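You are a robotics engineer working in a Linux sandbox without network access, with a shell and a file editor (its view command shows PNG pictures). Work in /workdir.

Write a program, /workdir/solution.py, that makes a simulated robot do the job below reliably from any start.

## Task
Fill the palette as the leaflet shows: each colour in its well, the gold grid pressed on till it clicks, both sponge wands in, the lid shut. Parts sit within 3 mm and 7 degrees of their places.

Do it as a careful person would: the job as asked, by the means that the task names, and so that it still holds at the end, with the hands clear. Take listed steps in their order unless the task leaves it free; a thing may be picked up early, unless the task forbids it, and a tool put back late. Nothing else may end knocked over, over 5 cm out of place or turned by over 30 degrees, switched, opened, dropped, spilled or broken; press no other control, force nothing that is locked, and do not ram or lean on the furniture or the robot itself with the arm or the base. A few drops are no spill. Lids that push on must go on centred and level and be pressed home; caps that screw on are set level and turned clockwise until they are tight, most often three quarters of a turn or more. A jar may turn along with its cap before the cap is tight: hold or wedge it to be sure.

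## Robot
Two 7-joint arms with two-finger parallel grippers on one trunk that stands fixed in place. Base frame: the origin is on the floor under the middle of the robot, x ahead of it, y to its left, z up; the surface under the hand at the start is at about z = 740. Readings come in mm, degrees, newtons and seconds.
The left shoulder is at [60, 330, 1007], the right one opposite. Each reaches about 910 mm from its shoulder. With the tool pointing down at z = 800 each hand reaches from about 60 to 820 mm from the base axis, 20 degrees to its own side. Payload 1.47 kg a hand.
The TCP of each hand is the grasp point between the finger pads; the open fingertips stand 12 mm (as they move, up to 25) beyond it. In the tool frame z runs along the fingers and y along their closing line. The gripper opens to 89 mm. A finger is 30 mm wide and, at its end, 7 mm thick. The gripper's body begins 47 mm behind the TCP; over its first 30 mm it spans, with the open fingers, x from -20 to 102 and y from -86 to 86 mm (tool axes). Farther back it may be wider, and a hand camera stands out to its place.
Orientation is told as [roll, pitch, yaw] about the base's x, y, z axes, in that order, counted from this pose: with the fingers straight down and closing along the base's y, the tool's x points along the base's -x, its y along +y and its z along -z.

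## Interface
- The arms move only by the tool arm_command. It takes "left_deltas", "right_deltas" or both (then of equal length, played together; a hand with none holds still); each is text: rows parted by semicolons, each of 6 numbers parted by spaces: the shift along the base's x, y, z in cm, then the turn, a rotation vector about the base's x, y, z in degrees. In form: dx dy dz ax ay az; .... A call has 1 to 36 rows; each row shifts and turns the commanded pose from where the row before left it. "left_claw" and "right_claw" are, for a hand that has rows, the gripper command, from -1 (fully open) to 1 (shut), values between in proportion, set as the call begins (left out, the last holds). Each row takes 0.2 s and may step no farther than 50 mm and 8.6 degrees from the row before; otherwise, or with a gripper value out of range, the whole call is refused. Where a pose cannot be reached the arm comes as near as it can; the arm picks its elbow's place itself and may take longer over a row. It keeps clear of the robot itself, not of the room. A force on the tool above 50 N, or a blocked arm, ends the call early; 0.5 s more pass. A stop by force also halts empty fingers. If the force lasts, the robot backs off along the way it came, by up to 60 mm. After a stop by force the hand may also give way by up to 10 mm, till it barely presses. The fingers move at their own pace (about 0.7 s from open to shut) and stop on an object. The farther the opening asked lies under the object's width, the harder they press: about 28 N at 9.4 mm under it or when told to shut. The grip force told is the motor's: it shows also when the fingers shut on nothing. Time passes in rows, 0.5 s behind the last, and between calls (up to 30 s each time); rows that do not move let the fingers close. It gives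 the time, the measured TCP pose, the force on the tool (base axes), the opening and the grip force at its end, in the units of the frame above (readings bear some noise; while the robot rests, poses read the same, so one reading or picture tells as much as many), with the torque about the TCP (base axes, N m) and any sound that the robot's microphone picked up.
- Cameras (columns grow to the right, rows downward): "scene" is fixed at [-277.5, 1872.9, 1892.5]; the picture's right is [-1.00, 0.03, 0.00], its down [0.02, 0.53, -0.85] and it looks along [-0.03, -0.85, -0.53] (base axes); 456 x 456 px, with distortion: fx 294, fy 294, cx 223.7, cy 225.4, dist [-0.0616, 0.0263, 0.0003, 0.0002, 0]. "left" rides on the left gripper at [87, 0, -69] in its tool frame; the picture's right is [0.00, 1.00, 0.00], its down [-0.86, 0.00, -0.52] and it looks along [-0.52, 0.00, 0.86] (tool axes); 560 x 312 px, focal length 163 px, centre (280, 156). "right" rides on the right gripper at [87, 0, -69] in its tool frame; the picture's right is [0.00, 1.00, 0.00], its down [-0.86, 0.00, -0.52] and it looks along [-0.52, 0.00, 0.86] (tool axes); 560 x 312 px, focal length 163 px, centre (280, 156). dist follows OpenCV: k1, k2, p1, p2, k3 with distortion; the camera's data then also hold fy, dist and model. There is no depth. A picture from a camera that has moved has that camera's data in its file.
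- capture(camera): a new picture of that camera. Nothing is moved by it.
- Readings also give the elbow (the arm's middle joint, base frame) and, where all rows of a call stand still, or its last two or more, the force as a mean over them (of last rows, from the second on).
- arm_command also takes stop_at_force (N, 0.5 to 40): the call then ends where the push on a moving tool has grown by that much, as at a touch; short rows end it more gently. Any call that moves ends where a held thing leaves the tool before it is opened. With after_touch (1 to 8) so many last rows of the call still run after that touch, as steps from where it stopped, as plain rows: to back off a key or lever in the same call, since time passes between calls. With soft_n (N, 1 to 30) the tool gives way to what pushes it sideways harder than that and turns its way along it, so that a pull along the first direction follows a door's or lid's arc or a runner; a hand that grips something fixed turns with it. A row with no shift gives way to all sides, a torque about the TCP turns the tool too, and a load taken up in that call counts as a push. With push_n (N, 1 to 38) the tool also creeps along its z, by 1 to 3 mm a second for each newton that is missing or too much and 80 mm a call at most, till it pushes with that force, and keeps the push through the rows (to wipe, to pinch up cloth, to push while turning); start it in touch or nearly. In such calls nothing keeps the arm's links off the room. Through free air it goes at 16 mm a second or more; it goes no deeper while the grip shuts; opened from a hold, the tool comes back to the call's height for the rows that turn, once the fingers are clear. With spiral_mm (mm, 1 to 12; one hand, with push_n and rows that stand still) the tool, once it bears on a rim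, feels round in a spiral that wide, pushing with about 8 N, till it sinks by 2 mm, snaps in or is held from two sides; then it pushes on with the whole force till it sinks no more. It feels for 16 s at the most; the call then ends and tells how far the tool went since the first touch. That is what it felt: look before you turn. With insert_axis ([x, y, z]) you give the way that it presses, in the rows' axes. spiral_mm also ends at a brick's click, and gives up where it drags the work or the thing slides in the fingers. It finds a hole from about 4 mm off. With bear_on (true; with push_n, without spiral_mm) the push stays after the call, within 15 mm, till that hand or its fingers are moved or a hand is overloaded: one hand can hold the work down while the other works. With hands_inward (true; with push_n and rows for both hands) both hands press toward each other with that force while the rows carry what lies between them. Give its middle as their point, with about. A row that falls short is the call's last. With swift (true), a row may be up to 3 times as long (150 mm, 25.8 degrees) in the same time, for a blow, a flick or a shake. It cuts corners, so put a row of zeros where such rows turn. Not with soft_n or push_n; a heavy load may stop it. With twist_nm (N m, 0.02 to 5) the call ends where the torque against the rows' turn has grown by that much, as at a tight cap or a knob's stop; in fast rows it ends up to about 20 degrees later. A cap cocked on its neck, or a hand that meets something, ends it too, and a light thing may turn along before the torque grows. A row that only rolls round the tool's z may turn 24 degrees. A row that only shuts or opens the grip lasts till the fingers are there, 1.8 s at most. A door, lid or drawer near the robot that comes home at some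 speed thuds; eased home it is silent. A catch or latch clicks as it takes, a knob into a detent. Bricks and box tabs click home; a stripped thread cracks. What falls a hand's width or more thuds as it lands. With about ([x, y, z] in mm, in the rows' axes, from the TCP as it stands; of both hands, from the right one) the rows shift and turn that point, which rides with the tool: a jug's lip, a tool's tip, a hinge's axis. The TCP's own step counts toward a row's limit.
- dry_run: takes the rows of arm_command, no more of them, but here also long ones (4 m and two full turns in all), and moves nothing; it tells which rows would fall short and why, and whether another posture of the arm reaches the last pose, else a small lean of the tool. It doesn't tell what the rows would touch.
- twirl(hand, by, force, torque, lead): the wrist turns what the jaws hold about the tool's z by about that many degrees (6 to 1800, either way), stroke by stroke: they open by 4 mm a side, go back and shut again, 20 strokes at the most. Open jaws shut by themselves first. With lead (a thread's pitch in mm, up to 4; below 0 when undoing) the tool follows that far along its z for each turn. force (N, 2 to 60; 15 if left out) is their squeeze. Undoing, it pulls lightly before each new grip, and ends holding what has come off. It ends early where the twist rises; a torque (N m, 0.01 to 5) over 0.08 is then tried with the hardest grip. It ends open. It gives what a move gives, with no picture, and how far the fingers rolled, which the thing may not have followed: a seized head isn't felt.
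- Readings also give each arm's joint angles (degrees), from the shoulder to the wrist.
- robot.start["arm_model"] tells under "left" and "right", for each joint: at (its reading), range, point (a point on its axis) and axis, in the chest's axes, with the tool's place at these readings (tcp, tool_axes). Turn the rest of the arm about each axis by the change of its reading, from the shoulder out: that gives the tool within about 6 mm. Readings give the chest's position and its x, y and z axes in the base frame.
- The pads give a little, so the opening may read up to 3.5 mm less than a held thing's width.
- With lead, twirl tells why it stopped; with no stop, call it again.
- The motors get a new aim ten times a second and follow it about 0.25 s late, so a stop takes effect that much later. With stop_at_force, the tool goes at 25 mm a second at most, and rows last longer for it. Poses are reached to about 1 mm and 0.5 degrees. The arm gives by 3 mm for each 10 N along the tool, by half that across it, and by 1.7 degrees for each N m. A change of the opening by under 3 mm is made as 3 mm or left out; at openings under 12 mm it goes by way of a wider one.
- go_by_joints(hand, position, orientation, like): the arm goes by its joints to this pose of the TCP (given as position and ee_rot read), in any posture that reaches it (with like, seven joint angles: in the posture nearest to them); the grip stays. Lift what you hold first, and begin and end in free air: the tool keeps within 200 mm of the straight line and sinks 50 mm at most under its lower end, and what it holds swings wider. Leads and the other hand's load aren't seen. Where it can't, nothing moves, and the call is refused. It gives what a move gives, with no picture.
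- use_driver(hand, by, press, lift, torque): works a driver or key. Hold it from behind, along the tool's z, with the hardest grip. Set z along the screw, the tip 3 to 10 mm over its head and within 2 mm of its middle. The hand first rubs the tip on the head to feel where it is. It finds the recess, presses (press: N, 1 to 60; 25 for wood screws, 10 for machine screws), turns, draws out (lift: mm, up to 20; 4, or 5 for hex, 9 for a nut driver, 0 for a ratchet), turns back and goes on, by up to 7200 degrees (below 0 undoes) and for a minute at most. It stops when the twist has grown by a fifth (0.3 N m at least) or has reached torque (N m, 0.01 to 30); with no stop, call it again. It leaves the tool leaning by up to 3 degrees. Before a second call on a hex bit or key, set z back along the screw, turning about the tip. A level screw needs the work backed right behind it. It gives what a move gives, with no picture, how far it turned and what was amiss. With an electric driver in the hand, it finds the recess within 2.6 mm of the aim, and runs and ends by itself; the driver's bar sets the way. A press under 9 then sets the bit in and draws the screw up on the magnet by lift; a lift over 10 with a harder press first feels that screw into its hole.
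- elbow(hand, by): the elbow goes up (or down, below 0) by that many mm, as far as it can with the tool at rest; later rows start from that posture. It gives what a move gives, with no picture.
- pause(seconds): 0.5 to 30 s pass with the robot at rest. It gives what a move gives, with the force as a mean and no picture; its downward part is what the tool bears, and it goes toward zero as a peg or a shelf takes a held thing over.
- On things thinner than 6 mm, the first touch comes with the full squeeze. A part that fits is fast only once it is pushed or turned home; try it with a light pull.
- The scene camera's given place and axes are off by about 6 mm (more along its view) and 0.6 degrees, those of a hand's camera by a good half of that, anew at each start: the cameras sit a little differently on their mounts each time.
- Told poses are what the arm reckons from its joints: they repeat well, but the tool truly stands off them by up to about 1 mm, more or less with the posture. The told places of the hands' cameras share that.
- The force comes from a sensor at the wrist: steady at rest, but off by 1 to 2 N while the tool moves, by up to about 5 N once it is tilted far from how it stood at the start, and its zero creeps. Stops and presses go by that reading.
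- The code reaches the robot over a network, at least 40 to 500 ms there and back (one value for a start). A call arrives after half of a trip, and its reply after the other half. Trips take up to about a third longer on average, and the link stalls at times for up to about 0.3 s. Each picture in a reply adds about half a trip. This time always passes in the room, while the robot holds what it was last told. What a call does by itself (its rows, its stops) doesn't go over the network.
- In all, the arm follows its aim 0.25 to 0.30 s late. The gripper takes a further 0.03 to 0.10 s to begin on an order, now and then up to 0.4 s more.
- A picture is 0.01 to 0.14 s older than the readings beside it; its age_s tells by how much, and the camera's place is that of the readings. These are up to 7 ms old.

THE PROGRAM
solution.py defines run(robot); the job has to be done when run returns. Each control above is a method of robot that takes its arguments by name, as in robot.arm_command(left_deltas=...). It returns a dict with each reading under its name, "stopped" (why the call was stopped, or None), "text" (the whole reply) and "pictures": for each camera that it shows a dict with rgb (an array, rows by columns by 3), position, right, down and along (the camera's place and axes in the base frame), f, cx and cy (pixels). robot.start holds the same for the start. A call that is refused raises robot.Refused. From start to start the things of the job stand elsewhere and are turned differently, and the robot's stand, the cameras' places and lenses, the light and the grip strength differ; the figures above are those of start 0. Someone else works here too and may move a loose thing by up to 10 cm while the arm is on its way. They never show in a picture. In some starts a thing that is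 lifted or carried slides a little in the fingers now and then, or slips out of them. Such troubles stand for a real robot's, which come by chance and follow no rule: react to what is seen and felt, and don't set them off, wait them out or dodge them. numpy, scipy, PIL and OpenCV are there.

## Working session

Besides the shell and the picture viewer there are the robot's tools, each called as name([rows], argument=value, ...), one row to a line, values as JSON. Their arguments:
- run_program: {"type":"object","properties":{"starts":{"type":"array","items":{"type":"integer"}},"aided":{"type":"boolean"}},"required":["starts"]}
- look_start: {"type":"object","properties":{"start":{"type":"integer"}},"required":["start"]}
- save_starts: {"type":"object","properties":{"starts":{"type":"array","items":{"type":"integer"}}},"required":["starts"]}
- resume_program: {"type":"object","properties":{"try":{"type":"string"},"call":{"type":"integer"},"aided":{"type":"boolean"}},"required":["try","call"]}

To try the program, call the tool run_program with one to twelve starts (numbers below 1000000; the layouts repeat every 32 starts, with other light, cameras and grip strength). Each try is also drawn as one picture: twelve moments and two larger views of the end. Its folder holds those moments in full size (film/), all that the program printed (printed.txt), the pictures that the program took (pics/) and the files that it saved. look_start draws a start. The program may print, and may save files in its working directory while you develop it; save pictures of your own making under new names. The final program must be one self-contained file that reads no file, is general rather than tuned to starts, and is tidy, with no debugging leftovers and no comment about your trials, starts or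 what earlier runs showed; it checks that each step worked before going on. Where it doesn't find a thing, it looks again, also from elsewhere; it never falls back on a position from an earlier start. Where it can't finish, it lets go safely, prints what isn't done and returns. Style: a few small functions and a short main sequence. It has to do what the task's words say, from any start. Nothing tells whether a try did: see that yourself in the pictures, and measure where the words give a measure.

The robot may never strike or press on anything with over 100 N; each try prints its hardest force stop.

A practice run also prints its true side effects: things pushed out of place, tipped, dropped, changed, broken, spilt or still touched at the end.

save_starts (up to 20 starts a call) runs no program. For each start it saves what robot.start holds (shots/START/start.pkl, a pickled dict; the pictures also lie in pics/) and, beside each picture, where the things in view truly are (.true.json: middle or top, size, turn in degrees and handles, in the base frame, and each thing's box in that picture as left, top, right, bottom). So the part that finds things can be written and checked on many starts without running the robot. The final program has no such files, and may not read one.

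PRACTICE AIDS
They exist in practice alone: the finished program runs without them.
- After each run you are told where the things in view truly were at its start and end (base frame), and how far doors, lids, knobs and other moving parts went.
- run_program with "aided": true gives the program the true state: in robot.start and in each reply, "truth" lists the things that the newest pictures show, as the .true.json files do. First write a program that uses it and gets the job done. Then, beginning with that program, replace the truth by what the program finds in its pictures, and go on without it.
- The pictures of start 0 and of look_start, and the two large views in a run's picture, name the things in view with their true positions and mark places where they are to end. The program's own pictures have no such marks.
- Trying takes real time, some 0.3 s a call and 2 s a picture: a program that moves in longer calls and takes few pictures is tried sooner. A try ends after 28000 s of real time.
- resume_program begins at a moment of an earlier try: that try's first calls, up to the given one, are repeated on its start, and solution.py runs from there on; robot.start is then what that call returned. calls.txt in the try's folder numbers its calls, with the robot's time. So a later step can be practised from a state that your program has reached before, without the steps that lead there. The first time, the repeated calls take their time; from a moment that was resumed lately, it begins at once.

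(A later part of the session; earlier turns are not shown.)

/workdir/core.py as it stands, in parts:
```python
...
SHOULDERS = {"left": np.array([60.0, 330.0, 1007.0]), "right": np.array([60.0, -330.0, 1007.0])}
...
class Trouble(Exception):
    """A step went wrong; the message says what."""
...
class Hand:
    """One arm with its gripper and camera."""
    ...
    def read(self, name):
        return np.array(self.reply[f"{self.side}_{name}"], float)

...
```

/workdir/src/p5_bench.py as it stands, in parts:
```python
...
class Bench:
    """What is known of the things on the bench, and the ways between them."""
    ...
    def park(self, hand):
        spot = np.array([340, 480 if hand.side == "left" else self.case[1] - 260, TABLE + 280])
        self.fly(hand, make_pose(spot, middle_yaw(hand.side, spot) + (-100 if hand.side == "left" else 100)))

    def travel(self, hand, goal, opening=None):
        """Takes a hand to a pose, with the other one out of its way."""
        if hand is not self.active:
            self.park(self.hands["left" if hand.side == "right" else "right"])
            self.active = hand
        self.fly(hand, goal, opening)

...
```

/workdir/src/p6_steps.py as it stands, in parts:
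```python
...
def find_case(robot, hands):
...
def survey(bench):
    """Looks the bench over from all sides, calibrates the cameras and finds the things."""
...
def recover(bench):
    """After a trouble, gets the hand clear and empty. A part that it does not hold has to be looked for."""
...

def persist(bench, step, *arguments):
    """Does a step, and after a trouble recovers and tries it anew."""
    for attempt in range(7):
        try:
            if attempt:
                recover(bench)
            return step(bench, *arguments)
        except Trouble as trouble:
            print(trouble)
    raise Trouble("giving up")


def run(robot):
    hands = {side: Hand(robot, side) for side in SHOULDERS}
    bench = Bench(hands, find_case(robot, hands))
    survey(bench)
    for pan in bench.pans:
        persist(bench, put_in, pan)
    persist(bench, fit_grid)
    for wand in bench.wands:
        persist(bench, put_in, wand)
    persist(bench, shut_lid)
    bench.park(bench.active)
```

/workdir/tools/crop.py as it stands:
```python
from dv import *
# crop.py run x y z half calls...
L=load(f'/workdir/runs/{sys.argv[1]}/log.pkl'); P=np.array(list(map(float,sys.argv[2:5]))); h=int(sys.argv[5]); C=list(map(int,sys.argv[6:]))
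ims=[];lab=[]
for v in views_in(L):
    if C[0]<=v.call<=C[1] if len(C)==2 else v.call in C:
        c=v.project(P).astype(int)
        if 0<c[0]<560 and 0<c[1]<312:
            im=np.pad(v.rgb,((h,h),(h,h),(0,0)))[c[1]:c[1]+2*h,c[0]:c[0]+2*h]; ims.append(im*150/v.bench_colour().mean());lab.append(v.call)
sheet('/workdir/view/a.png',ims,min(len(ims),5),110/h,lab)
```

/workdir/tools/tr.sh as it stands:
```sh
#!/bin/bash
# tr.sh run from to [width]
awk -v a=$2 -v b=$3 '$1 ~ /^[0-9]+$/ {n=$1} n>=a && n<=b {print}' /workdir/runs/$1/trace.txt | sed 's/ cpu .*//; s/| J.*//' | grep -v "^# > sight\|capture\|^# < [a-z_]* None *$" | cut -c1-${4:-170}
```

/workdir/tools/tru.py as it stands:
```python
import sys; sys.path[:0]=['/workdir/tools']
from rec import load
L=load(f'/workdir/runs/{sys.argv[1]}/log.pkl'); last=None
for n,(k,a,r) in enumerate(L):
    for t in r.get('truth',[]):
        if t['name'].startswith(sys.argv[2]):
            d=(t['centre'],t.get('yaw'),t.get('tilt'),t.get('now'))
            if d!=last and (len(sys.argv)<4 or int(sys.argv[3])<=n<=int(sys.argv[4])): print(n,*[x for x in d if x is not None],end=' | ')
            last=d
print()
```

```bash
cd /workdir && tools/tr.sh 022_start2 244 256 170; python tools/tru.py 022_start2 "gold" 230 300;python tools/tru.py 022_start2 "purple" 230 300; echo; tools/tr.sh 022_start22 55 64;  python tools/tru.py 022_start22 "yellow" 40 80; python tools/tru.py 022_start22 "cream" 40 80; tail -5 runs/022_start8/calls.txt
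```

```text
244 arm l 16 saf=4.0 390.6 [695.9,209.6,763.3] [0.1,0.1,52.1] F[-1.1,0.4,1.8] w 46.4 STOP 16 (left hand): the force on the tool changed by as much as was a  
245 arm l 1  391.4 [696.0,209.5,763.2] [0.0,0.1,52.1] F[-1.2,0.5,3.1] w 46.4   
246 arm l 2  392.5 [695.0,209.8,766.3] [0.0,0.1,52.1] F[-0.6,0.3,0.7] w 46.4   
247 arm l 3 claw=0.28 393.9 [694.9,209.8,766.3] [-0.4,-0.1,52.1] F[-0.8,0.3,0.9] w 40.8   
248 arm l 4  395.4 [694.5,210.0,800.8] [0.0,0.1,52.6] F[-0.6,-0.1,0.8] w 40.8   
# < take (left,G([-0.3, -26.9, 18.5],45,0.0,0.0)) 
# > seat . left G([-0.3, -26.9, 18.5],45,0.0,0.0)
249 arm l 12  397.4 [616.5,71.0,813.1] [0.0,-0.4,45.2] F[-0.4,0.1,0.6] w 31.6 STOP 7 (left hand): the held thing left the tool; the commanded pose i  
# PRINT the left hand was stopped in row 7 (left hand): the held thing left the tool
# > recover .
250 arm l 3 claw=0.28 398.6 [616.2,70.9,812.9] [-0.1,-0.4,45.1] F[-0.5,-0.1,0.9] w 31.6   
251 arm l 3 claw=-0.05 400.1 [616.2,70.8,812.9] [-0.1,-0.4,45.1] F[-0.6,0.0,1.0] w 46.4   
252 arm l 2  401.2 [616.3,70.8,814.0] [-0.1,-0.4,45.1] F[-0.4,0.1,1.1] w 46.4   
# > look_for . gold grid@None
253 arm l 6  403.1 [616.7,101.7,859.9] [-0.2,0.0,9.9] F[-0.7,0.1,1.1] w 46.4   
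255 arm l 13  406.7 [546.6,111.8,889.8] [0.1,0.1,100.0] F[-0.5,-0.2,0.7] w 46.4   
247 [716.0, 193.0, 744.0] 7.0 0 | 248 [716.0, 193.0, 778.0] 8.0 0 | 249 [639.0, 87.0, 744.0] 0.0 0 | 265 [639.0, 88.0, 744.0] 0.0 0 | 269 [638.0, 87.0, 777.0] 0.0 0 | 270 [634.0, -69.0, 791.0] 0.0 1 | 271 [634.0, -69.0, 772.0] 0.0 0 | 273 [635.0, -70.0, 772.0] 0.0 0 | 274 [636.0, -70.0, 773.0] 0.0 1 | 275 [635.0, -69.0, 772.0] 0.0 0 | 276 [635.0, -69.0, 763.0] 0.0 0 | 277 [635.0, -70.0, 763.0] 0.0 0 | 278 [636.0, -70.0, 759.0] 1.0 2 | 279 [636.0, -70.0, 757.0] 1.0 0 | 287 [636.0, -69.0, 757.0] 1.0 0 | 288 [636.0, -69.0, 756.0] 1.0 0 | 
230 [600.0, -107.0, 768.0] 1.0 1 | 231 [599.0, -106.0, 768.0] 1.0 1 | 232 [599.0, -106.0, 754.0] 1.0 1 | 234 [598.0, -107.0, 752.0] 0.0 0 | 278 [598.0, -108.0, 752.0] 1.0 0 | 

55 arm r 2  99.9 [541.6,-346.7,766.8] [-0.1,0.0,-46.1] F[0.0,0.0,0.1] w 44.0   
56 arm r 3 claw=0.55 101.9 [541.6,-346.7,768.0] [-0.1,0.0,-46.6] F[-0.2,0.0,-0.3] w 28.1   
57 arm r 4  103.4 [541.7,-347.1,801.1] [0.0,-0.1,-46.1] F[-0.1,0.0,-0.1] w 28.1   
# < take (right,G([-0.3, 0.0, 20.0],0,0.0,0.0)) 
# > seat . right G([-0.3, 0.0, 20.0],0,0.0,0.0)
58 arm r 11  105.0 [554.2,-235.6,805.0] [-0.1,-0.1,-27.7] F[0.3,-0.4,0.0] w 20.0 STOP 5 (right hand): the held thing left the tool; the commanded pose   
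# PRINT the right hand was stopped in row 5 (right hand): the held thing left the tool
# > recover .
59 arm r 3 claw=0.55 106.3 [554.2,-235.3,805.0] [0.0,-0.1,-27.7] F[-0.1,0.0,0.1] w 20.0   
60 arm r 3 claw=0.28 107.8 [554.2,-235.3,805.0] [0.0,-0.1,-27.7] F[0.1,-0.3,0.3] w 31.8   
61 arm r 2  109.0 [554.2,-235.1,814.2] [0.0,-0.1,-27.7] F[0.0,0.0,0.1] w 31.8   
# > look_for . yellow pan@None
62 arm r 4  110.5 [514.4,-259.4,939.7] [0.1,-0.2,-20.3] F[0.0,0.2,0.0] w 31.8   
64 arm r 6  112.9 [535.3,-68.6,829.8] [0.1,0.3,-0.1] F[-0.2,0.0,0.0] w 31.8   
56 [542.0, -348.0, 744.0] 133.0 0 | 57 [543.0, -348.0, 777.0] 134.0 0 | 58 [550.0, -293.0, 744.0] 143.0 0 | 74 [550.0, -293.0, 778.0] 143.0 1 | 75 [574.0, -69.0, 786.0] 180.0 0 | 76 [574.0, -69.0, 767.0] 180.0 0 | 78 [575.0, -70.0, 767.0] 180.0 0 | 79 [574.0, -69.0, 767.0] 180.0 0 | 80 [574.0, -70.0, 768.0] 180.0 0 | 
40 [574.0, -31.0, 766.0] 90.0 0 | 40 [411.0, 300.0, 760.0] -84.0 0 | 41 [575.0, -31.0, 768.0] 89.0 1 | 41 [411.0, 300.0, 760.0] -84.0 0 | 42 [575.0, -31.0, 766.0] 89.0 0 | 42 [411.0, 300.0, 760.0] -84.0 0 | 43 [575.0, -31.0, 753.0] 89.0 0 | 43 [411.0, 300.0, 760.0] -84.0 0 | 44 [575.0, -31.0, 753.0] 89.0 0 | 44 [411.0, 300.0, 760.0] -84.0 0 | 45 [575.0, -31.0, 752.0] 90.0 0 | 45 [411.0, 300.0, 760.0] -84.0 0 | 46 [575.0, -31.0, 752.0] 90.0 0 | 46 [411.0, 300.0, 760.0] -84.0 0 | 47 [575.0, -31.0, 752.0] 90.0 0 | 47 [411.0, 300.0, 760.0] -84.0 0 | 48 [575.0, -31.0, 752.0] 90.0 0 | 48 [411.0, 300.0, 760.0] -84.0 0 | 49 [575.0, -31.0, 752.0] 90.0 0 | 49 [411.0, 300.0, 760.0] -84.0 0 | 63 [575.0, -31.0, 752.0] 90.0 0 | 63 [411.0, 300.0, 760.0] -84.0 0 | 64 [575.0, -31.0, 752.0] 90.0 0 | 65 [411.0, 300.0, 760.0] -84.0 0 | 66 [575.0, -31.0, 752.0] 90.0 0 | 66 [411.0, 300.0, 760.0] -84.0 0 | 77 [575.0, -31.0, 752.0] 90.0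 0 | 77 [411.0, 300.0, 760.0] -84.0 0 | 78 [575.0, -31.0, 752.0] 90.0 0 | 78 [411.0, 300.0, 760.0] -84.0 0 | 79 [575.0, -31.0, 752.0] 90.0 0 | 79 [411.0, 300.0, 760.0] -84.0 0 | 80 [575.0, -31.0, 752.0] 90.0 0 | 80 [411.0, 300.0, 760.0] -84.0 0 | 
400 693.5 s arm_command
401 695.2 s arm_command
402 696.5 s arm_command
403 698.0 s go_by_joints
404 700.5 s arm_command
```

```bash
cd /workdir && python tools/crop.py 020_start2 619 -178 745 36 181 205 && cp view/a.png view/b.png && python tools/crop.py 020_start22 560 -331 745 36 50 76 && python -c "
import cv2,numpy as np
a=cv2.imread('view/a.png');b=cv2.imread('view/b.png');w=max(a.shape[1],b.shape[1])
p=lambda x:np.pad(x,((0,0),(0,w-x.shape[1]),(0,0)))
cv2.imwrite('view/a.png',np.vstack([p(b),p(a)]))"; tools/tr.sh 022_start4 208 216
```

```text
208 arm r 3 claw=0.01 333.7 [548.5,-82.0,809.0] [0.0,0.0,0.6] F[0.2,-0.2,-0.3] w 44.1   
# < sight [546.9, -82.1, 756.0, 0.4] 
# > take . blue pan@[442.0, -128.0, 748.0, 20.5]
210 arm r 4 claw=0.01 335.7 [441.9,-128.4,801.1] [-0.1,0.2,6.6] F[0.2,-0.2,-0.2] w 44.1   
# < sight [442.1, -127.5, 748.0, 20.3] 
212 arm r 3  337.2 [441.7,-127.2,782.5] [-0.1,0.2,6.6] F[0.3,-0.2,-0.2] w 44.1   
213 arm r 16 saf=4.0 340.8 [442.1,-127.4,763.5] [-0.1,0.2,6.6] F[0.2,-0.3,0.2] w 44.1 STOP 15 (right hand): the force on the tool changed by as much as was   
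214 arm r 1  341.6 [442.2,-127.4,763.4] [0.0,0.1,6.6] F[-0.8,-0.9,2.4] w 44.1   
215 arm r 2  342.7 [442.1,-127.5,766.6] [0.0,0.1,6.1] F[0.0,-0.3,-0.4] w 44.1   
216 arm r 3 claw=0.55 344.3 [442.1,-127.5,766.5] [0.0,0.1,6.1] F[0.1,-0.1,-0.2] w 28.5   
```

View /workdir/view/a.png

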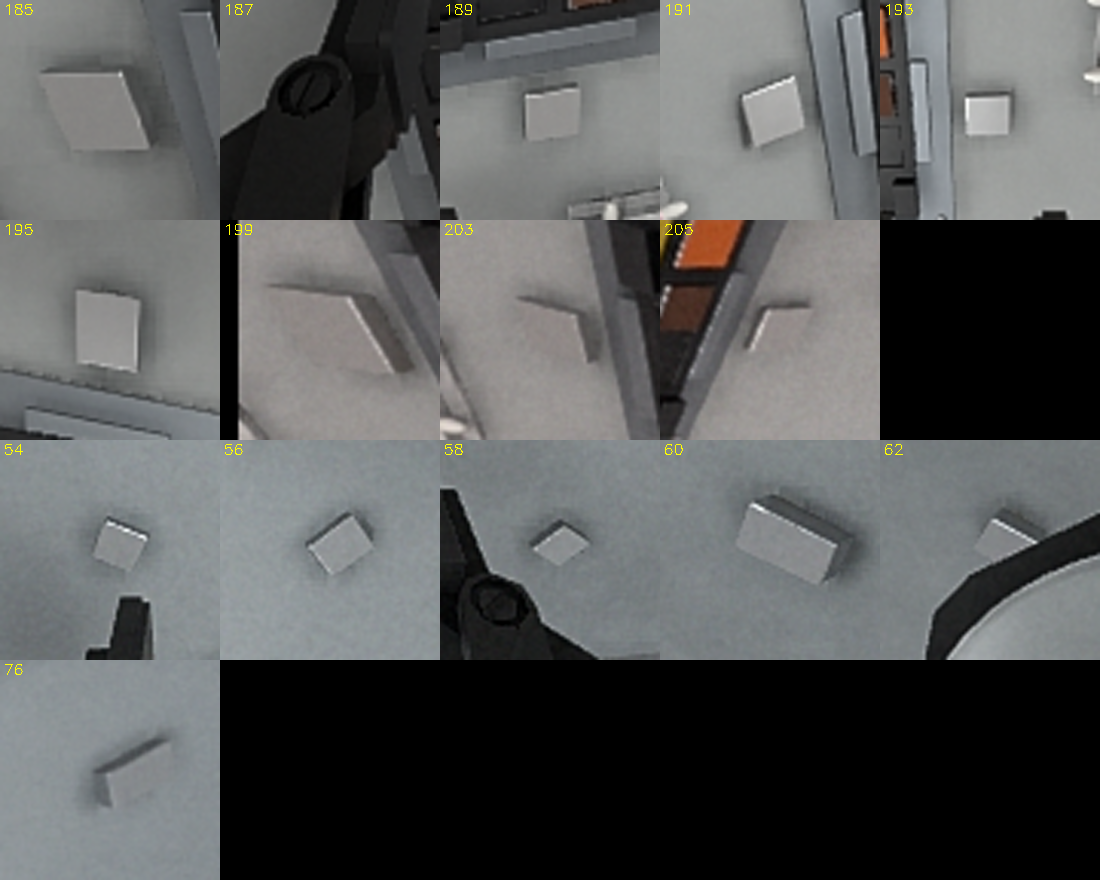

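```bash
cd /workdir && cat tools/sub.py && python - <<'E'
import sys; sys.path[:0]=['tools']
from sub import *
s=open('src/p6_steps.py').read()
i=s.index('def persist')
s=s[:i]+'''def persist(bench, step, *arguments):
    """Does a step, and after a trouble recovers and tries it anew."""
    for attempt in range(7):
        try:
            if attempt:
                recover(bench)
            return step(bench, *arguments)
        except Trouble as trouble:
            print(trouble)
            if "not to be found" in str(trouble):
                break
    raise Trouble("a step failed again and again")


def give_up(bench):
    """Puts down what a hand still holds, takes the hand away and tells what is left to do."""
    for step in (recover, Bench.clear):
        try:
            step(bench)
        except Trouble as trouble:
            print(trouble)
    left = [part.name for part in bench.parts if not part.seated]
    print("Not done:", *(f"the {name} is not in," for name in left), "the lid is not shut.")


def run(robot):
    hands = {side: Hand(robot, side) for side in SHOULDERS}
    try:
        bench = Bench(hands, find_case(robot, hands))
    except Trouble as trouble:
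        print("Nothing is done:", trouble)
        return
    try:
        survey(bench)
        for pan in bench.pans:
            persist(bench, put_in, pan)
        persist(bench, fit_grid)
        for wand in bench.wands:
            persist(bench, put_in, wand)
        persist(bench, shut_lid)
    except Trouble as trouble:
        print(trouble)
        give_up(bench)
    else:
        bench.clear()
'''
open('src/p6_steps.py','w').write(s)
s=open('src/p5_bench.py').read()
s=s.replace('''    def travel(self''','''    def clear(self):
        self.park(self.active)

    def travel(self''')
open('src/p5_bench.py','w').write(s)
E
python tools/dv.py; cat solution.py
```

```text
def sub(f,*pairs):
    f='/workdir/src/'+f; p=open(f).read()
    for a,b in zip(pairs[::2],pairs[1::2]):
        assert a in p,(f,a); p=p.replace(a,b)
    open(f,'w').write(p)
def cut(f,start,end,new):
    f='/workdir/src/'+f; p=open(f).read(); a=p.index(start); b=p.index(end,a) if end else len(p)
    open(f,'w').write(p[:a]+new+p[b:])
import sys,time; sys.path[:0]=['/workdir','/workdir/tools']
import core, numpy as np
from rec import Rec
import spy
def run(robot):
    robot=Rec(robot); spy.install(core,robot)
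    core.run(robot)
```

run_program(starts=[113,117,122,125,116,120,124,127,99,101,105,106], aided=true)

```text
start 113: the program ran to its end; ended at 518 s after 323 calls; force stops 0; side effects: none; picture: runs/023_start113/film.png
truly, at the start (base frame, mm): cream colour pan middle [719.0, -124.0, 744.0], turned 46.0 degrees; yellow colour pan middle [377.0, -175.0, 744.0], turned -126.0 degrees; orange colour pan middle [409.0, -86.0, 744.0], turned -81.0 degrees; pink colour pan middle [521.0, 192.0, 744.0], turned 14.0 degrees; red colour pan middle [628.0, -268.0, 744.0], turned 83.0 degrees; brown colour pan middle [454.0, 100.0, 744.0], turned 23.0 degrees; green colour pan middle [386.0, -401.0, 744.0], turned -95.0 degrees; blue colour pan middle [405.0, 19.0, 744.0], turned 18.0 degrees; purple colour pan middle [753.0, -69.0, 744.0], turned 151.0 degrees; sponge wand middle [497.0, -288.0, 755.0], turned -161.0 degrees; sponge wand middle [539.0, -273.0, 755.0], turned -161.0 degrees; gold grid middle [599.0, 87.0, 744.0], turned -87.0 degrees; applicator rest middle [517.0, -281.0, 748.0], turned -71.0 degrees; palette lid middle [681.0, -120.0, 839.0], turned to 112.0 degrees (shut 0.0, open 112.0); balm stick middle [396.0, 250.0, 771.0], turned -84.0 degrees; palette case middle [572.0, -120.0, 754.0], turned -90.0 degrees
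truly, at the end (base frame, mm): cream colour pan middle [624.0, -81.0, 752.0], turned 0.0 degrees; yellow colour pan middle [625.0, -119.0, 752.0], turned -90.0 degrees; orange colour pan middle [625.0, -158.0, 752.0], turned -90.0 degrees; pink colour pan middle [587.0, -81.0, 752.0], turned -90.0 degrees; red colour pan middle [587.0, -119.0, 752.0], turned 90.0 degrees; brown colour pan middle [586.0, -158.0, 752.0], turned 0.0 degrees; purple colour pan middle [548.0, -158.0, 752.0], turned -90.0 degrees; sponge wand middle [501.0, -119.0, 754.0], turned 180.0 degrees; sponge wand middle [516.0, -118.0, 754.0], turned 180.0 degrees; gold grid middle [587.0, -119.0, 756.0], turned -90.0 degrees; balm stick middle [396.0, 250.0, 771.0], turned -84.0 degrees; applicator rest middle [521.0, -280.0, 748.0], turned -71.0 degrees; gift tray middle [526.0, 410.0, 758.0], turned -90.0 degrees; cream jar middle [461.0, 250.0, 760.0], turned -84.0 degrees; serum bottle middle [526.0, 250.0, 778.0], turned -84.0 degrees; soap carton middle [596.0, 250.0, 765.0], turned -84.0 degrees
truly, parts that move: palette lid turns from 0 (shut) to 112 (open) degrees: 112 at the start, -0 to 112 on the way, -0 at the end

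start 117: the program ran to its end; ended at 993 s after 526 calls; force stops 0; side effects: none; picture: runs/023_start117/film.png
truly, at the start (base frame, mm): cream colour pan middle [342.0, -16.0, 744.0], turned -98.0 degrees; yellow colour pan middle [441.0, -221.0, 744.0], turned 10.0 degrees; pink colour pan middle [363.0, -86.0, 744.0], turned 99.0 degrees; red colour pan middle [413.0, -346.0, 744.0], turned -153.0 degrees; brown colour pan middle [680.0, 46.0, 744.0], turned -43.0 degrees; green colour pan middle [367.0, -296.0, 744.0], turned -5.0 degrees; blue colour pan middle [527.0, -251.0, 744.0], turned 0.0 degrees; purple colour pan middle [657.0, -83.0, 744.0], turned 20.0 degrees; sponge wand middle [593.0, -264.0, 755.0], turned -162.0 degrees; sponge wand middle [635.0, -250.0, 755.0], turned -162.0 degrees; gold grid middle [669.0, 177.0, 744.0], turned 91.0 degrees; palette lid middle [631.0, -70.0, 839.0], turned to 112.0 degrees (shut 0.0, open 112.0); palette case middle [522.0, -70.0, 754.0], turned -90.0 degrees; serum bottle middle [476.0, 300.0, 778.0], turned -84.0 degrees; cream jar middle [411.0, 300.0, 760.0], turned -84.0 degrees; soap carton middle [546.0, 300.0, 765.0], turned -84.0 degrees
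truly, at the end (base frame, mm): cream colour pan middle [573.0, -32.0, 752.0], turned -90.0 degrees; yellow colour pan middle [573.0, -70.0, 752.0], turned 0.0 degrees; orange colour pan middle [574.0, -108.0, 752.0], turned 0.0 degrees; pink colour pan middle [536.0, -31.0, 752.0], turned 90.0 degrees; red colour pan middle [536.0, -70.0, 752.0], turned -90.0 degrees; brown colour pan middle [536.0, -107.0, 752.0], turned 89.0 degrees; green colour pan middle [498.0, -31.0, 752.0], turned 0.0 degrees; blue colour pan middle [498.0, -69.0, 752.0], turned 0.0 degrees; purple colour pan middle [497.0, -107.0, 752.0], turned -180.0 degrees; sponge wand middle [593.0, -264.0, 755.0], turned -162.0 degrees; sponge wand middle [635.0, -250.0, 755.0], turned -162.0 degrees; gold grid middle [535.0, -69.0, 757.0], turned 90.0 degrees; balm stick middle [346.0, 300.0, 771.0], turned -84.0 degrees; gift tray middle [476.0, 460.0, 758.0], turned -90.0 degrees; cream jar middle [411.0, 300.0, 760.0], turned -84.0 degrees; serum bottle middle [476.0, 300.0, 778.0], turned -84.0 degrees
truly, parts that move: palette lid turns from 0 (shut) to 112 (open) degrees: 112 at the start, 80.8 to 112 on the way, 112 at the end
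[36] the orange pan is not where it was
[217] the brown pan has moved in the fingers
[248] the left hand fell short of a pose
[349] the gold grid does not sit right
[374] there is no way to grip the gold grid
[403] there is no way to grip the gold grid
[432] there is no way to grip the gold grid
[462] there is no way to grip the gold grid
[492] there is no way to grip the gold grid
[523] there is no way to grip the gold grid
[523] a step failed again and again
[526] Not done: the gold grid is not in, the inner wand is not in, the outer wand is not in, the lid is not shut.

start 122: the program ran to its end; ended at 615 s after 322 calls; force stops 0; side effects: none; picture: runs/023_start122/film.png
truly, at the start (base frame, mm): cream colour pan middle [513.0, 60.0, 744.0], turned 161.0 degrees; yellow colour pan middle [439.0, -12.0, 744.0], turned -127.0 degrees; orange colour pan middle [485.0, -270.0, 744.0], turned 178.0 degrees; pink colour pan middle [493.0, -46.0, 744.0], turned -173.0 degrees; red colour pan middle [793.0, -88.0, 744.0], turned 142.0 degrees; brown colour pan middle [657.0, 63.0, 744.0], turned 175.0 degrees; green colour pan middle [469.0, 218.0, 744.0], turned -81.0 degrees; blue colour pan middle [446.0, 47.0, 744.0], turned 154.0 degrees; purple colour pan middle [431.0, 111.0, 744.0], turned 159.0 degrees; sponge wand middle [732.0, -294.0, 755.0], turned -168.0 degrees; sponge wand middle [775.0, -285.0, 755.0], turned -168.0 degrees; gold grid middle [657.0, 173.0, 744.0], turned 6.0 degrees; palette case middle [622.0, -70.0, 754.0], turned -90.0 degrees; balm stick middle [446.0, 300.0, 771.0], turned -84.0 degrees; palette lid middle [731.0, -70.0, 839.0], turned to 112.0 degrees (shut 0.0, open 112.0); cream jar middle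 [511.0, 300.0, 760.0], turned -84.0 degrees
truly, at the end (base frame, mm): cream colour pan middle [674.0, -31.0, 752.0], turned -180.0 degrees; yellow colour pan middle [674.0, -69.0, 752.0], turned -90.0 degrees; orange colour pan middle [674.0, -108.0, 752.0], turned -180.0 degrees; pink colour pan middle [637.0, -31.0, 752.0], turned 180.0 degrees; red colour pan middle [637.0, -69.0, 752.0], turned -90.0 degrees; brown colour pan middle [637.0, -107.0, 752.0], turned 180.0 degrees; green colour pan middle [599.0, -31.0, 752.0], turned -180.0 degrees; blue colour pan middle [598.0, -69.0, 752.0], turned 90.0 degrees; purple colour pan middle [598.0, -107.0, 752.0], turned 90.0 degrees; sponge wand middle [551.0, -69.0, 754.0], turned -179.0 degrees; sponge wand middle [566.0, -71.0, 754.0], turned 0.0 degrees; gold grid middle [637.0, -69.0, 756.0], turned 0.0 degrees; balm stick middle [446.0, 300.0, 771.0], turned -84.0 degrees; cream jar middle [511.0, 300.0, 760.0], turned -84.0 degrees; gift tray middle [576.0, 460.0, 758.0], turned -90.0 degrees; serum bottle middle [576.0, 300.0, 778.0], turned -84.0 degrees
truly, parts that move: palette lid turns from 0 (shut) to 112 (open) degrees: 112 at the start, -0 to 112 on the way, -0 at the end
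[34] the red pan is not where it was

start 125: the program ran to its end; ended at 720 s after 368 calls; force stops 0; side effects: none; picture: runs/023_start125/film.png
truly, at the start (base frame, mm): cream colour pan middle [429.0, -95.0, 744.0], turned 50.0 degrees; yellow colour pan middle [699.0, -189.0, 744.0], turned -117.0 degrees; orange colour pan middle [542.0, -295.0, 744.0], turned -110.0 degrees; pink colour pan middle [389.0, -22.0, 744.0], turned -11.0 degrees; red colour pan middle [456.0, -178.0, 744.0], turned -140.0 degrees; brown colour pan middle [725.0, -100.0, 744.0], turned -153.0 degrees; green colour pan middle [782.0, 34.0, 744.0], turned -117.0 degrees; blue colour pan middle [423.0, 35.0, 744.0], turned 50.0 degrees; purple colour pan middle [431.0, 125.0, 744.0], turned -20.0 degrees; sponge wand middle [625.0, -298.0, 755.0], turned 156.0 degrees; sponge wand middle [665.0, -316.0, 755.0], turned 156.0 degrees; gold grid middle [644.0, 156.0, 744.0], turned -76.0 degrees; balm stick middle [396.0, 300.0, 771.0], turned -84.0 degrees; palette case middle [572.0, -70.0, 754.0], turned -90.0 degrees; cream jar middle [461.0, 300.0, 760.0], turned -84.0 degrees; palette lid middle [681.0, -70.0, 839.0], turned to 112.0 degrees (shut 0.0, open 112.0)
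truly, at the end (base frame, mm): cream colour pan middle [625.0, -31.0, 752.0], turned 90.0 degrees; yellow colour pan middle [625.0, -69.0, 752.0], turned -90.0 degrees; orange colour pan middle [625.0, -107.0, 752.0], turned -90.0 degrees; pink colour pan middle [587.0, -32.0, 752.0], turned 1.0 degrees; red colour pan middle [587.0, -69.0, 752.0], turned 0.0 degrees; brown colour pan middle [587.0, -108.0, 752.0], turned -90.0 degrees; green colour pan middle [549.0, -32.0, 752.0], turned -90.0 degrees; blue colour pan middle [549.0, -70.0, 752.0], turned 90.0 degrees; purple colour pan middle [549.0, -107.0, 752.0], turned 0.0 degrees; gold grid middle [587.0, -69.0, 756.0], turned -90.0 degrees; balm stick middle [396.0, 300.0, 771.0], turned -84.0 degrees; cream jar middle [461.0, 300.0, 760.0], turned -84.0 degrees; gift tray middle [526.0, 460.0, 758.0], turned -90.0 degrees; serum bottle middle [526.0, 300.0, 778.0], turned -84.0 degrees; soap carton middle [596.0, 300.0, 765.0], turned -84.0 degrees; applicator rest middle [647.0, -308.0, 748.0], turned -114.0 degrees
truly, parts that move: palette lid turns from 0 (shut) to 112 (open) degrees: 112 at the start, -0 to 112 on the way, -0 at the end
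[284] the left hand was stopped in row 7 (left hand): the held thing left the tool

start 116: the program ran to its end; ended at 485 s after 295 calls; force stops 0; side effects: none; picture: runs/023_start116/film.png
truly, at the start (base frame, mm): cream colour pan middle [550.0, 174.0, 744.0], turned -145.0 degrees; yellow colour pan middle [401.0, -163.0, 744.0], turned -160.0 degrees; orange colour pan middle [444.0, 106.0, 744.0], turned -26.0 degrees; pink colour pan middle [565.0, 66.0, 744.0], turned 157.0 degrees; red colour pan middle [403.0, -258.0, 744.0], turned -56.0 degrees; brown colour pan middle [668.0, 198.0, 744.0], turned -88.0 degrees; green colour pan middle [774.0, -112.0, 744.0], turned -176.0 degrees; blue colour pan middle [589.0, -253.0, 744.0], turned 83.0 degrees; purple colour pan middle [394.0, -11.0, 744.0], turned 74.0 degrees; sponge wand middle [657.0, -338.0, 755.0], turned 146.0 degrees; sponge wand middle [694.0, -362.0, 755.0], turned 146.0 degrees; gold grid middle [688.0, 73.0, 744.0], turned 85.0 degrees; balm stick middle [396.0, 250.0, 771.0], turned -84.0 degrees; cream jar middle [461.0, 250.0, 760.0], turned -84.0 degrees; serum bottle middle [526.0, 250.0, 778.0], turned -84.0 degrees; soap carton middle [596.0, 250.0, 765.0], turned -84.0 degrees
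truly, at the end (base frame, mm): cream colour pan middle [624.0, -81.0, 752.0], turned 90.0 degrees; yellow colour pan middle [624.0, -119.0, 752.0], turned -90.0 degrees; orange colour pan middle [625.0, -158.0, 752.0], turned 0.0 degrees; pink colour pan middle [587.0, -81.0, 752.0], turned 180.0 degrees; red colour pan middle [587.0, -119.0, 752.0], turned 0.0 degrees; brown colour pan middle [586.0, -158.0, 752.0], turned -180.0 degrees; green colour pan middle [710.0, 62.0, 752.0], turned -153.0 degrees; blue colour pan middle [589.0, -253.0, 744.0], turned 83.0 degrees; sponge wand middle [657.0, -338.0, 755.0], turned 146.0 degrees; sponge wand middle [694.0, -362.0, 755.0], turned 146.0 degrees; gold grid middle [688.0, 73.0, 744.0], turned 85.0 degrees; balm stick middle [396.0, 250.0, 771.0], turned -84.0 degrees; gift tray middle [526.0, 410.0, 758.0], turned -90.0 degrees; cream jar middle [461.0, 250.0, 760.0], turned -84.0 degrees; serum bottle middle [526.0, 250.0, 778.0], turned -84.0 degrees; soap carton middle [596.0, 250.0, 765.0], turned -84.0 degrees
truly, parts that move: palette lid turns from 0 (shut) to 112 (open) degrees: 112 at the start, 81.3 to 112 on the way, 112 at the end
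[41] the right hand was stopped in row 12 (right hand): the held thing left the tool
[60] the fingers missed the cream pan
[208] the brown pan has moved in the fingers
[250] there is no way to grip the green pan
[256] there is no way to grip the green pan
[264] there is no way to grip the green pan
[270] there is no way to grip the green pan
[278] there is no way to grip the green pan
[284] there is no way to grip the green pan
[292] there is no way to grip the green pan
[292] a step failed again and again
[295] Not done: the green pan is not in, the blue pan is not in, the purple pan is not in, the gold grid is not in, the inner wand is not in, the outer wand is not in, the lid is not shut.

start 120: the program ran to its end; ended at 648 s after 389 calls; force stops 0; side effects: none; picture: runs/023_start120/film.png
truly, at the start (base frame, mm): cream colour pan middle [687.0, 15.0, 744.0], turned -27.0 degrees; yellow colour pan middle [406.0, 97.0, 744.0], turned 91.0 degrees; orange colour pan middle [664.0, -157.0, 744.0], turned -150.0 degrees; pink colour pan middle [370.0, -89.0, 744.0], turned 104.0 degrees; red colour pan middle [401.0, 33.0, 744.0], turned 162.0 degrees; brown colour pan middle [395.0, 155.0, 744.0], turned -117.0 degrees; green colour pan middle [562.0, -267.0, 744.0], turned 175.0 degrees; blue colour pan middle [679.0, 131.0, 744.0], turned -120.0 degrees; purple colour pan middle [440.0, 238.0, 744.0], turned 42.0 degrees; sponge wand middle [450.0, -272.0, 755.0], turned 141.0 degrees; sponge wand middle [484.0, -300.0, 755.0], turned 141.0 degrees; gold grid middle [563.0, 159.0, 744.0], turned 6.0 degrees; applicator rest middle [467.0, -286.0, 748.0], turned -129.0 degrees; palette lid middle [631.0, -70.0, 839.0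], turned to 112.0 degrees (shut 0.0, open 112.0); palette case middle [522.0, -70.0, 754.0], turned -90.0 degrees; balm stick middle [346.0, 300.0, 771.0], turned -84.0 degrees
truly, at the end (base frame, mm): cream colour pan middle [575.0, -31.0, 752.0], turned -90.0 degrees; yellow colour pan middle [574.0, -70.0, 752.0], turned 90.0 degrees; orange colour pan middle [575.0, -108.0, 752.0], turned -90.0 degrees; pink colour pan middle [537.0, -31.0, 752.0], turned 90.0 degrees; red colour pan middle [537.0, -69.0, 752.0], turned -180.0 degrees; brown colour pan middle [537.0, -108.0, 752.0], turned -91.0 degrees; green colour pan middle [499.0, -32.0, 752.0], turned -180.0 degrees; blue colour pan middle [499.0, -69.0, 752.0], turned -180.0 degrees; purple colour pan middle [499.0, -108.0, 752.0], turned 0.0 degrees; sponge wand middle [466.0, -72.0, 754.0], turned -180.0 degrees; sponge wand middle [451.0, -71.0, 754.0], turned -180.0 degrees; gold grid middle [537.0, -70.0, 756.0], turned 0.0 degrees; applicator rest middle [468.0, -287.0, 748.0], turned -129.0 degrees; balm stick middle [346.0, 300.0, 771.0], turned -84.0 degrees; gift tray middle [476.0, 460.0, 758.0], turned -90.0 degrees; cream jar middle [411.0, 300.0, 760.0], turned -84.0 degrees
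truly, parts that move: palette lid turns from 0 (shut) to 112 (open) degrees: 112 at the start, -0 to 112 on the way, -0 at the end
[44] the left hand was stopped in row 4 (left hand): the held thing left the tool
[66] the left hand was stopped in row 7 (left hand): the held thing left the tool

start 124: the program ran to its end; ended at 441 s after 279 calls; force stops 0; side effects: wand is still touched; picture: runs/023_start124/film.png
truly, at the start (base frame, mm): cream colour pan middle [433.0, -23.0, 744.0], turned 8.0 degrees; yellow colour pan middle [728.0, -450.0, 744.0], turned -16.0 degrees; orange colour pan middle [521.0, -277.0, 744.0], turned -124.0 degrees; pink colour pan middle [570.0, 76.0, 744.0], turned -97.0 degrees; red colour pan middle [493.0, -1.0, 744.0], turned -19.0 degrees; brown colour pan middle [564.0, 192.0, 744.0], turned -74.0 degrees; green colour pan middle [635.0, -240.0, 744.0], turned -9.0 degrees; blue colour pan middle [696.0, 178.0, 744.0], turned -78.0 degrees; purple colour pan middle [461.0, -309.0, 744.0], turned 87.0 degrees; sponge wand middle [666.0, -334.0, 755.0], turned 169.0 degrees; sponge wand middle [709.0, -342.0, 755.0], turned 169.0 degrees; gold grid middle [689.0, 64.0, 744.0], turned -99.0 degrees; balm stick middle [446.0, 250.0, 771.0], turned -84.0 degrees; cream jar middle [511.0, 250.0, 760.0], turned -84.0 degrees; serum bottle middle [576.0, 250.0, 778.0], turned -84.0 degrees; palette case middle [622.0, -120.0, 754.0], turned -90.0 degrees
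truly, at the end (base frame, mm): cream colour pan middle [675.0, -81.0, 752.0], turned 0.0 degrees; yellow colour pan middle [675.0, -119.0, 752.0], turned 90.0 degrees; orange colour pan middle [675.0, -157.0, 752.0], turned -90.0 degrees; pink colour pan middle [637.0, -81.0, 752.0], turned -90.0 degrees; red colour pan middle [637.0, -119.0, 752.0], turned 0.0 degrees; brown colour pan middle [637.0, -158.0, 752.0], turned -91.0 degrees; green colour pan middle [599.0, -81.0, 752.0], turned 0.0 degrees; blue colour pan middle [599.0, -119.0, 752.0], turned 180.0 degrees; sponge wand middle [666.0, -334.0, 755.0], turned 169.0 degrees; sponge wand middle [340.0, -382.0, 999.0], turned 177.0 degrees; gold grid middle [637.0, -119.0, 756.0], turned -90.0 degrees; balm stick middle [446.0, 250.0, 771.0], turned -84.0 degrees; gift tray middle [576.0, 410.0, 758.0], turned -90.0 degrees; cream jar middle [511.0, 250.0, 760.0], turned -84.0 degrees; serum bottle middle [576.0, 250.0, 778.0], turned -84.0 degrees; applicator rest middle [687.0, -338.0, 748.0], turned -101.0 degrees
truly, parts that move: palette lid turns from 0 (shut) to 112 (open) degrees: 112 at the start, 112 to 112 on the way, 112 at the end
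[264] the inner wand has moved in the fingers
[266] no free spot for the inner wand
[268] no free spot for the inner wand
[270] no free spot for the inner wand
[272] no free spot for the inner wand
[274] no free spot for the inner wand
[276] no free spot for the inner wand
[276] a step failed again and again
[278] no free spot for the inner wand
[279] Not done: the inner wand is not in, the outer wand is not in, the lid is not shut.

start 127: the program ran to its end; ended at 527 s after 318 calls; force stops 0; side effects: none; picture: runs/023_start127/film.png
truly, at the start (base frame, mm): cream colour pan middle [455.0, 242.0, 744.0], turned -53.0 degrees; yellow colour pan middle [637.0, -193.0, 744.0], turned -42.0 degrees; orange colour pan middle [472.0, -214.0, 744.0], turned -135.0 degrees; pink colour pan middle [684.0, 90.0, 744.0], turned -128.0 degrees; red colour pan middle [582.0, -194.0, 744.0], turned -101.0 degrees; brown colour pan middle [532.0, 117.0, 744.0], turned 50.0 degrees; green colour pan middle [563.0, -333.0, 744.0], turned -111.0 degrees; blue colour pan middle [544.0, 177.0, 744.0], turned 98.0 degrees; purple colour pan middle [587.0, 109.0, 744.0], turned 153.0 degrees; sponge wand middle [647.0, -307.0, 755.0], turned 153.0 degrees; sponge wand middle [686.0, -327.0, 755.0], turned 153.0 degrees; gold grid middle [715.0, 204.0, 744.0], turned 91.0 degrees; balm stick middle [446.0, 300.0, 771.0], turned -84.0 degrees; cream jar middle [511.0, 300.0, 760.0], turned -84.0 degrees; serum bottle middle [576.0, 300.0, 778.0], turned -84.0 degrees; palette case middle [622.0, -70.0, 754.0], turned -90.0 degrees
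truly, at the end (base frame, mm): cream colour pan middle [675.0, -31.0, 752.0], turned -89.0 degrees; yellow colour pan middle [675.0, -69.0, 752.0], turned 0.0 degrees; orange colour pan middle [675.0, -107.0, 752.0], turned -90.0 degrees; pink colour pan middle [637.0, -32.0, 752.0], turned -180.0 degrees; red colour pan middle [637.0, -69.0, 752.0], turned -90.0 degrees; brown colour pan middle [637.0, -107.0, 752.0], turned 90.0 degrees; green colour pan middle [598.0, -31.0, 752.0], turned -90.0 degrees; blue colour pan middle [599.0, -70.0, 752.0], turned 90.0 degrees; purple colour pan middle [599.0, -107.0, 752.0], turned 180.0 degrees; gold grid middle [637.0, -69.0, 756.0], turned 90.0 degrees; balm stick middle [446.0, 300.0, 771.0], turned -84.0 degrees; cream jar middle [511.0, 300.0, 760.0], turned -84.0 degrees; gift tray middle [576.0, 460.0, 758.0], turned -90.0 degrees; serum bottle middle [576.0, 300.0, 778.0], turned -84.0 degrees; applicator rest middle [667.0, -318.0, 748.0], turned -118.0 degrees; soap carton middle [646.0, 300.0, 765.0], turned -84.0 degrees
truly, parts that move: palette lid turns from 0 (shut) to 112 (open) degrees: 112 at the start, -0 to 112 on the way, -0 at the end
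[125] the red pan is not where it was

start 99: the program ran to its end; ended at 467 s after 297 calls; force stops 0; side effects: none; picture: runs/023_start99/film.png
truly, at the start (base frame, mm): cream colour pan middle [381.0, -9.0, 744.0], turned -88.0 degrees; yellow colour pan middle [392.0, -306.0, 744.0], turned -144.0 degrees; orange colour pan middle [454.0, 8.0, 744.0], turned 163.0 degrees; pink colour pan middle [433.0, 174.0, 744.0], turned 173.0 degrees; red colour pan middle [737.0, -203.0, 744.0], turned 10.0 degrees; brown colour pan middle [381.0, 163.0, 744.0], turned 113.0 degrees; green colour pan middle [669.0, -188.0, 744.0], turned -28.0 degrees; blue colour pan middle [455.0, -173.0, 744.0], turned -48.0 degrees; purple colour pan middle [414.0, -68.0, 744.0], turned -21.0 degrees; sponge wand middle [626.0, -314.0, 755.0], turned -151.0 degrees; sponge wand middle [664.0, -293.0, 755.0], turned -151.0 degrees; gold grid middle [600.0, 123.0, 744.0], turned -44.0 degrees; palette case middle [572.0, -70.0, 754.0], turned -90.0 degrees; palette lid middle [681.0, -70.0, 839.0], turned to 112.0 degrees (shut 0.0, open 112.0); applicator rest middle [644.0, -304.0, 748.0], turned -61.0 degrees; balm stick middle [396.0, 300.0, 771.0], turned -84.0 degrees
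truly, at the end (base frame, mm): orange colour pan middle [624.0, -107.0, 752.0], turned 180.0 degrees; pink colour pan middle [587.0, -31.0, 752.0], turned 180.0 degrees; red colour pan middle [587.0, -69.0, 752.0], turned 0.0 degrees; green colour pan middle [549.0, -31.0, 752.0], turned 89.0 degrees; gold grid middle [587.0, -69.0, 756.0], turned 0.0 degrees; balm stick middle [396.0, 300.0, 771.0], turned -84.0 degrees; cream jar middle [461.0, 300.0, 760.0], turned -84.0 degrees; gift tray middle [526.0, 460.0, 758.0], turned -90.0 degrees; serum bottle middle [526.0, 300.0, 778.0], turned -84.0 degrees; soap carton middle [596.0, 300.0, 765.0], turned -84.0 degrees; applicator rest middle [644.0, -304.0, 748.0], turned -61.0 degrees; palette lid middle [569.0, -69.0, 762.0], turned to -0.0 degrees (shut 0.0, open 112.0); palette case middle [573.0, -69.0, 754.0], turned -90.0 degrees; toner bottle middle [671.0, 300.0, 785.0], turned -84.0 degrees
truly, parts that move: palette lid turns from 0 (shut) to 112 (open) degrees: 112 at the start, -0 to 112 on the way, -0 at the end

start 101: the program ran to its end; ended at 448 s after 282 calls; force stops 0; side effects: none; picture: runs/023_start101/film.png
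truly, at the start (base frame, mm): cream colour pan middle [483.0, -32.0, 744.0], turned -109.0 degrees; yellow colour pan middle [420.0, -54.0, 744.0], turned -84.0 degrees; orange colour pan middle [485.0, 34.0, 744.0], turned 34.0 degrees; pink colour pan middle [627.0, 62.0, 744.0], turned 23.0 degrees; red colour pan middle [498.0, -178.0, 744.0], turned 74.0 degrees; brown colour pan middle [568.0, 60.0, 744.0], turned -19.0 degrees; green colour pan middle [562.0, -200.0, 744.0], turned -179.0 degrees; blue colour pan middle [577.0, 218.0, 744.0], turned 150.0 degrees; purple colour pan middle [538.0, 117.0, 744.0], turned 67.0 degrees; sponge wand middle [615.0, -314.0, 755.0], turned 151.0 degrees; sponge wand middle [653.0, -335.0, 755.0], turned 151.0 degrees; gold grid middle [737.0, 166.0, 744.0], turned -101.0 degrees; balm stick middle [446.0, 300.0, 771.0], turned -84.0 degrees; cream jar middle [511.0, 300.0, 760.0], turned -84.0 degrees; palette case middle [622.0, -70.0, 754.0], turned -90.0 degrees; serum bottle middle [576.0, 300.0, 778.0], turned -84.0 degrees
truly, at the end (base frame, mm): cream colour pan middle [674.0, -31.0, 752.0], turned -90.0 degrees; yellow colour pan middle [675.0, -69.0, 752.0], turned -91.0 degrees; orange colour pan middle [675.0, -107.0, 752.0], turned 90.0 degrees; pink colour pan middle [637.0, -31.0, 752.0], turned 0.0 degrees; red colour pan middle [636.0, -69.0, 752.0], turned -179.0 degrees; brown colour pan middle [637.0, -107.0, 752.0], turned 0.0 degrees; green colour pan middle [599.0, -32.0, 752.0], turned 180.0 degrees; blue colour pan middle [598.0, -69.0, 752.0], turned 90.0 degrees; purple colour pan middle [599.0, -107.0, 752.0], turned 0.0 degrees; gold grid middle [637.0, -69.0, 756.0], turned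 -90.0 degrees; balm stick middle [446.0, 300.0, 771.0], turned -84.0 degrees; cream jar middle [511.0, 300.0, 760.0], turned -84.0 degrees; gift tray middle [576.0, 460.0, 758.0], turned -90.0 degrees; serum bottle middle [576.0, 300.0, 778.0], turned -84.0 degrees; applicator rest middle [633.0, -324.0, 748.0], turned -119.0 degrees; soap carton middle [646.0, 300.0, 765.0], turned -84.0 degrees
truly, parts that move: palette lid turns from 0 (shut) to 112 (open) degrees: 112 at the start, -0 to 112 on the way, -0 at the end

start 105: the program ran to its end; ended at 565 s after 300 calls; force stops 0; side effects: none; picture: runs/023_start105/film.png
truly, at the start (base frame, mm): cream colour pan middle [493.0, 2.0, 744.0], turned -95.0 degrees; yellow colour pan middle [482.0, -110.0, 744.0], turned 77.0 degrees; orange colour pan middle [425.0, -105.0, 744.0], turned 22.0 degrees; pink colour pan middle [485.0, -172.0, 744.0], turned 2.0 degrees; red colour pan middle [716.0, 48.0, 744.0], turned -27.0 degrees; brown colour pan middle [541.0, 91.0, 744.0], turned -70.0 degrees; green colour pan middle [596.0, 64.0, 744.0], turned 37.0 degrees; blue colour pan middle [461.0, 131.0, 744.0], turned -29.0 degrees; purple colour pan middle [469.0, 49.0, 744.0], turned -96.0 degrees; sponge wand middle [599.0, -226.0, 755.0], turned 178.0 degrees; sponge wand middle [643.0, -227.0, 755.0], turned 178.0 degrees; gold grid middle [696.0, 184.0, 744.0], turned -29.0 degrees; balm stick middle [446.0, 300.0, 771.0], turned -84.0 degrees; applicator rest middle [620.0, -226.0, 748.0], turned -92.0 degrees; cream jar middle [511.0, 300.0, 760.0], turned -84.0 degrees; serum bottle middle [576.0, 300.0, 778.0], turned -84.0 degrees
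truly, at the end (base frame, mm): cream colour pan middle [674.0, -32.0, 752.0], turned -90.0 degrees; yellow colour pan middle [674.0, -71.0, 752.0], turned 90.0 degrees; orange colour pan middle [674.0, -108.0, 752.0], turned 90.0 degrees; pink colour pan middle [636.0, -31.0, 752.0], turned 0.0 degrees; red colour pan middle [636.0, -70.0, 752.0], turned -90.0 degrees; brown colour pan middle [636.0, -108.0, 752.0], turned -91.0 degrees; green colour pan middle [599.0, -31.0, 752.0], turned 90.0 degrees; blue colour pan middle [599.0, -69.0, 752.0], turned 0.0 degrees; purple colour pan middle [598.0, -107.0, 752.0], turned -91.0 degrees; sponge wand middle [551.0, -67.0, 754.0], turned 180.0 degrees; sponge wand middle [566.0, -70.0, 754.0], turned 180.0 degrees; gold grid middle [636.0, -70.0, 756.0], turned 0.0 degrees; balm stick middle [446.0, 300.0, 771.0], turned -84.0 degrees; cream jar middle [511.0, 300.0, 760.0], turned -84.0 degrees; gift tray middle [576.0, 460.0, 758.0], turned -90.0 degrees; serum bottle middle [576.0, 300.0, 778.0], turned -84.0 degrees
truly, parts that move: palette lid turns from 0 (shut) to 112 (open) degrees: 112 at the start, -0 to 112 on the way, -0 at the end
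[120] the red pan has moved in the fingers

start 106: the program ran to its end; ended at 506 s after 288 calls; force stops 0; side effects: none; picture: runs/023_start106/film.png
truly, at the start (base frame, mm): cream colour pan middle [388.0, -280.0, 744.0], turned 145.0 degrees; yellow colour pan middle [344.0, -39.0, 744.0], turned 163.0 degrees; orange colour pan middle [718.0, -297.0, 744.0], turned -21.0 degrees; pink colour pan middle [328.0, -135.0, 744.0], turned 26.0 degrees; red colour pan middle [340.0, -346.0, 744.0], turned -28.0 degrees; brown colour pan middle [462.0, 43.0, 744.0], turned 47.0 degrees; green colour pan middle [364.0, -210.0, 744.0], turned 177.0 degrees; blue colour pan middle [391.0, -122.0, 744.0], turned 99.0 degrees; purple colour pan middle [458.0, 185.0, 744.0], turned 11.0 degrees; sponge wand middle [567.0, -334.0, 755.0], turned 150.0 degrees; sponge wand middle [605.0, -356.0, 755.0], turned 150.0 degrees; gold grid middle [644.0, 152.0, 744.0], turned 88.0 degrees; palette lid middle [631.0, -120.0, 839.0], turned to 112.0 degrees (shut 0.0, open 112.0); palette case middle [522.0, -120.0, 754.0], turned -90.0 degrees; serum bottle middle [476.0, 250.0, 778.0], turned -84.0 degrees; cream jar middle [411.0, 250.0, 760.0], turned -84.0 degrees
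truly, at the end (base frame, mm): cream colour pan middle [574.0, -82.0, 752.0], turned 180.0 degrees; yellow colour pan middle [574.0, -120.0, 752.0], turned -180.0 degrees; orange colour pan middle [574.0, -158.0, 752.0], turned 0.0 degrees; pink colour pan middle [536.0, -81.0, 752.0], turned 91.0 degrees; red colour pan middle [536.0, -120.0, 752.0], turned 0.0 degrees; brown colour pan middle [536.0, -157.0, 752.0], turned 91.0 degrees; green colour pan middle [498.0, -82.0, 752.0], turned -178.0 degrees; blue colour pan middle [498.0, -119.0, 752.0], turned 90.0 degrees; purple colour pan middle [499.0, -158.0, 752.0], turned -90.0 degrees; gold grid middle [536.0, -120.0, 756.0], turned 90.0 degrees; gift tray middle [476.0, 410.0, 758.0], turned -90.0 degrees; balm stick middle [346.0, 250.0, 771.0], turned -84.0 degrees; cream jar middle [411.0, 250.0, 760.0], turned -84.0 degrees; serum bottle middle [476.0, 250.0, 778.0], turned -84.0 degrees; applicator rest middle [588.0, -346.0, 748.0], turned -120.0 degrees; soap carton middle [546.0, 250.0, 765.0], turned -84.0 degrees
truly, parts that move: palette lid turns from 0 (shut) to 112 (open) degrees: 112 at the start, -0 to 112 on the way, -0 at the end
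```

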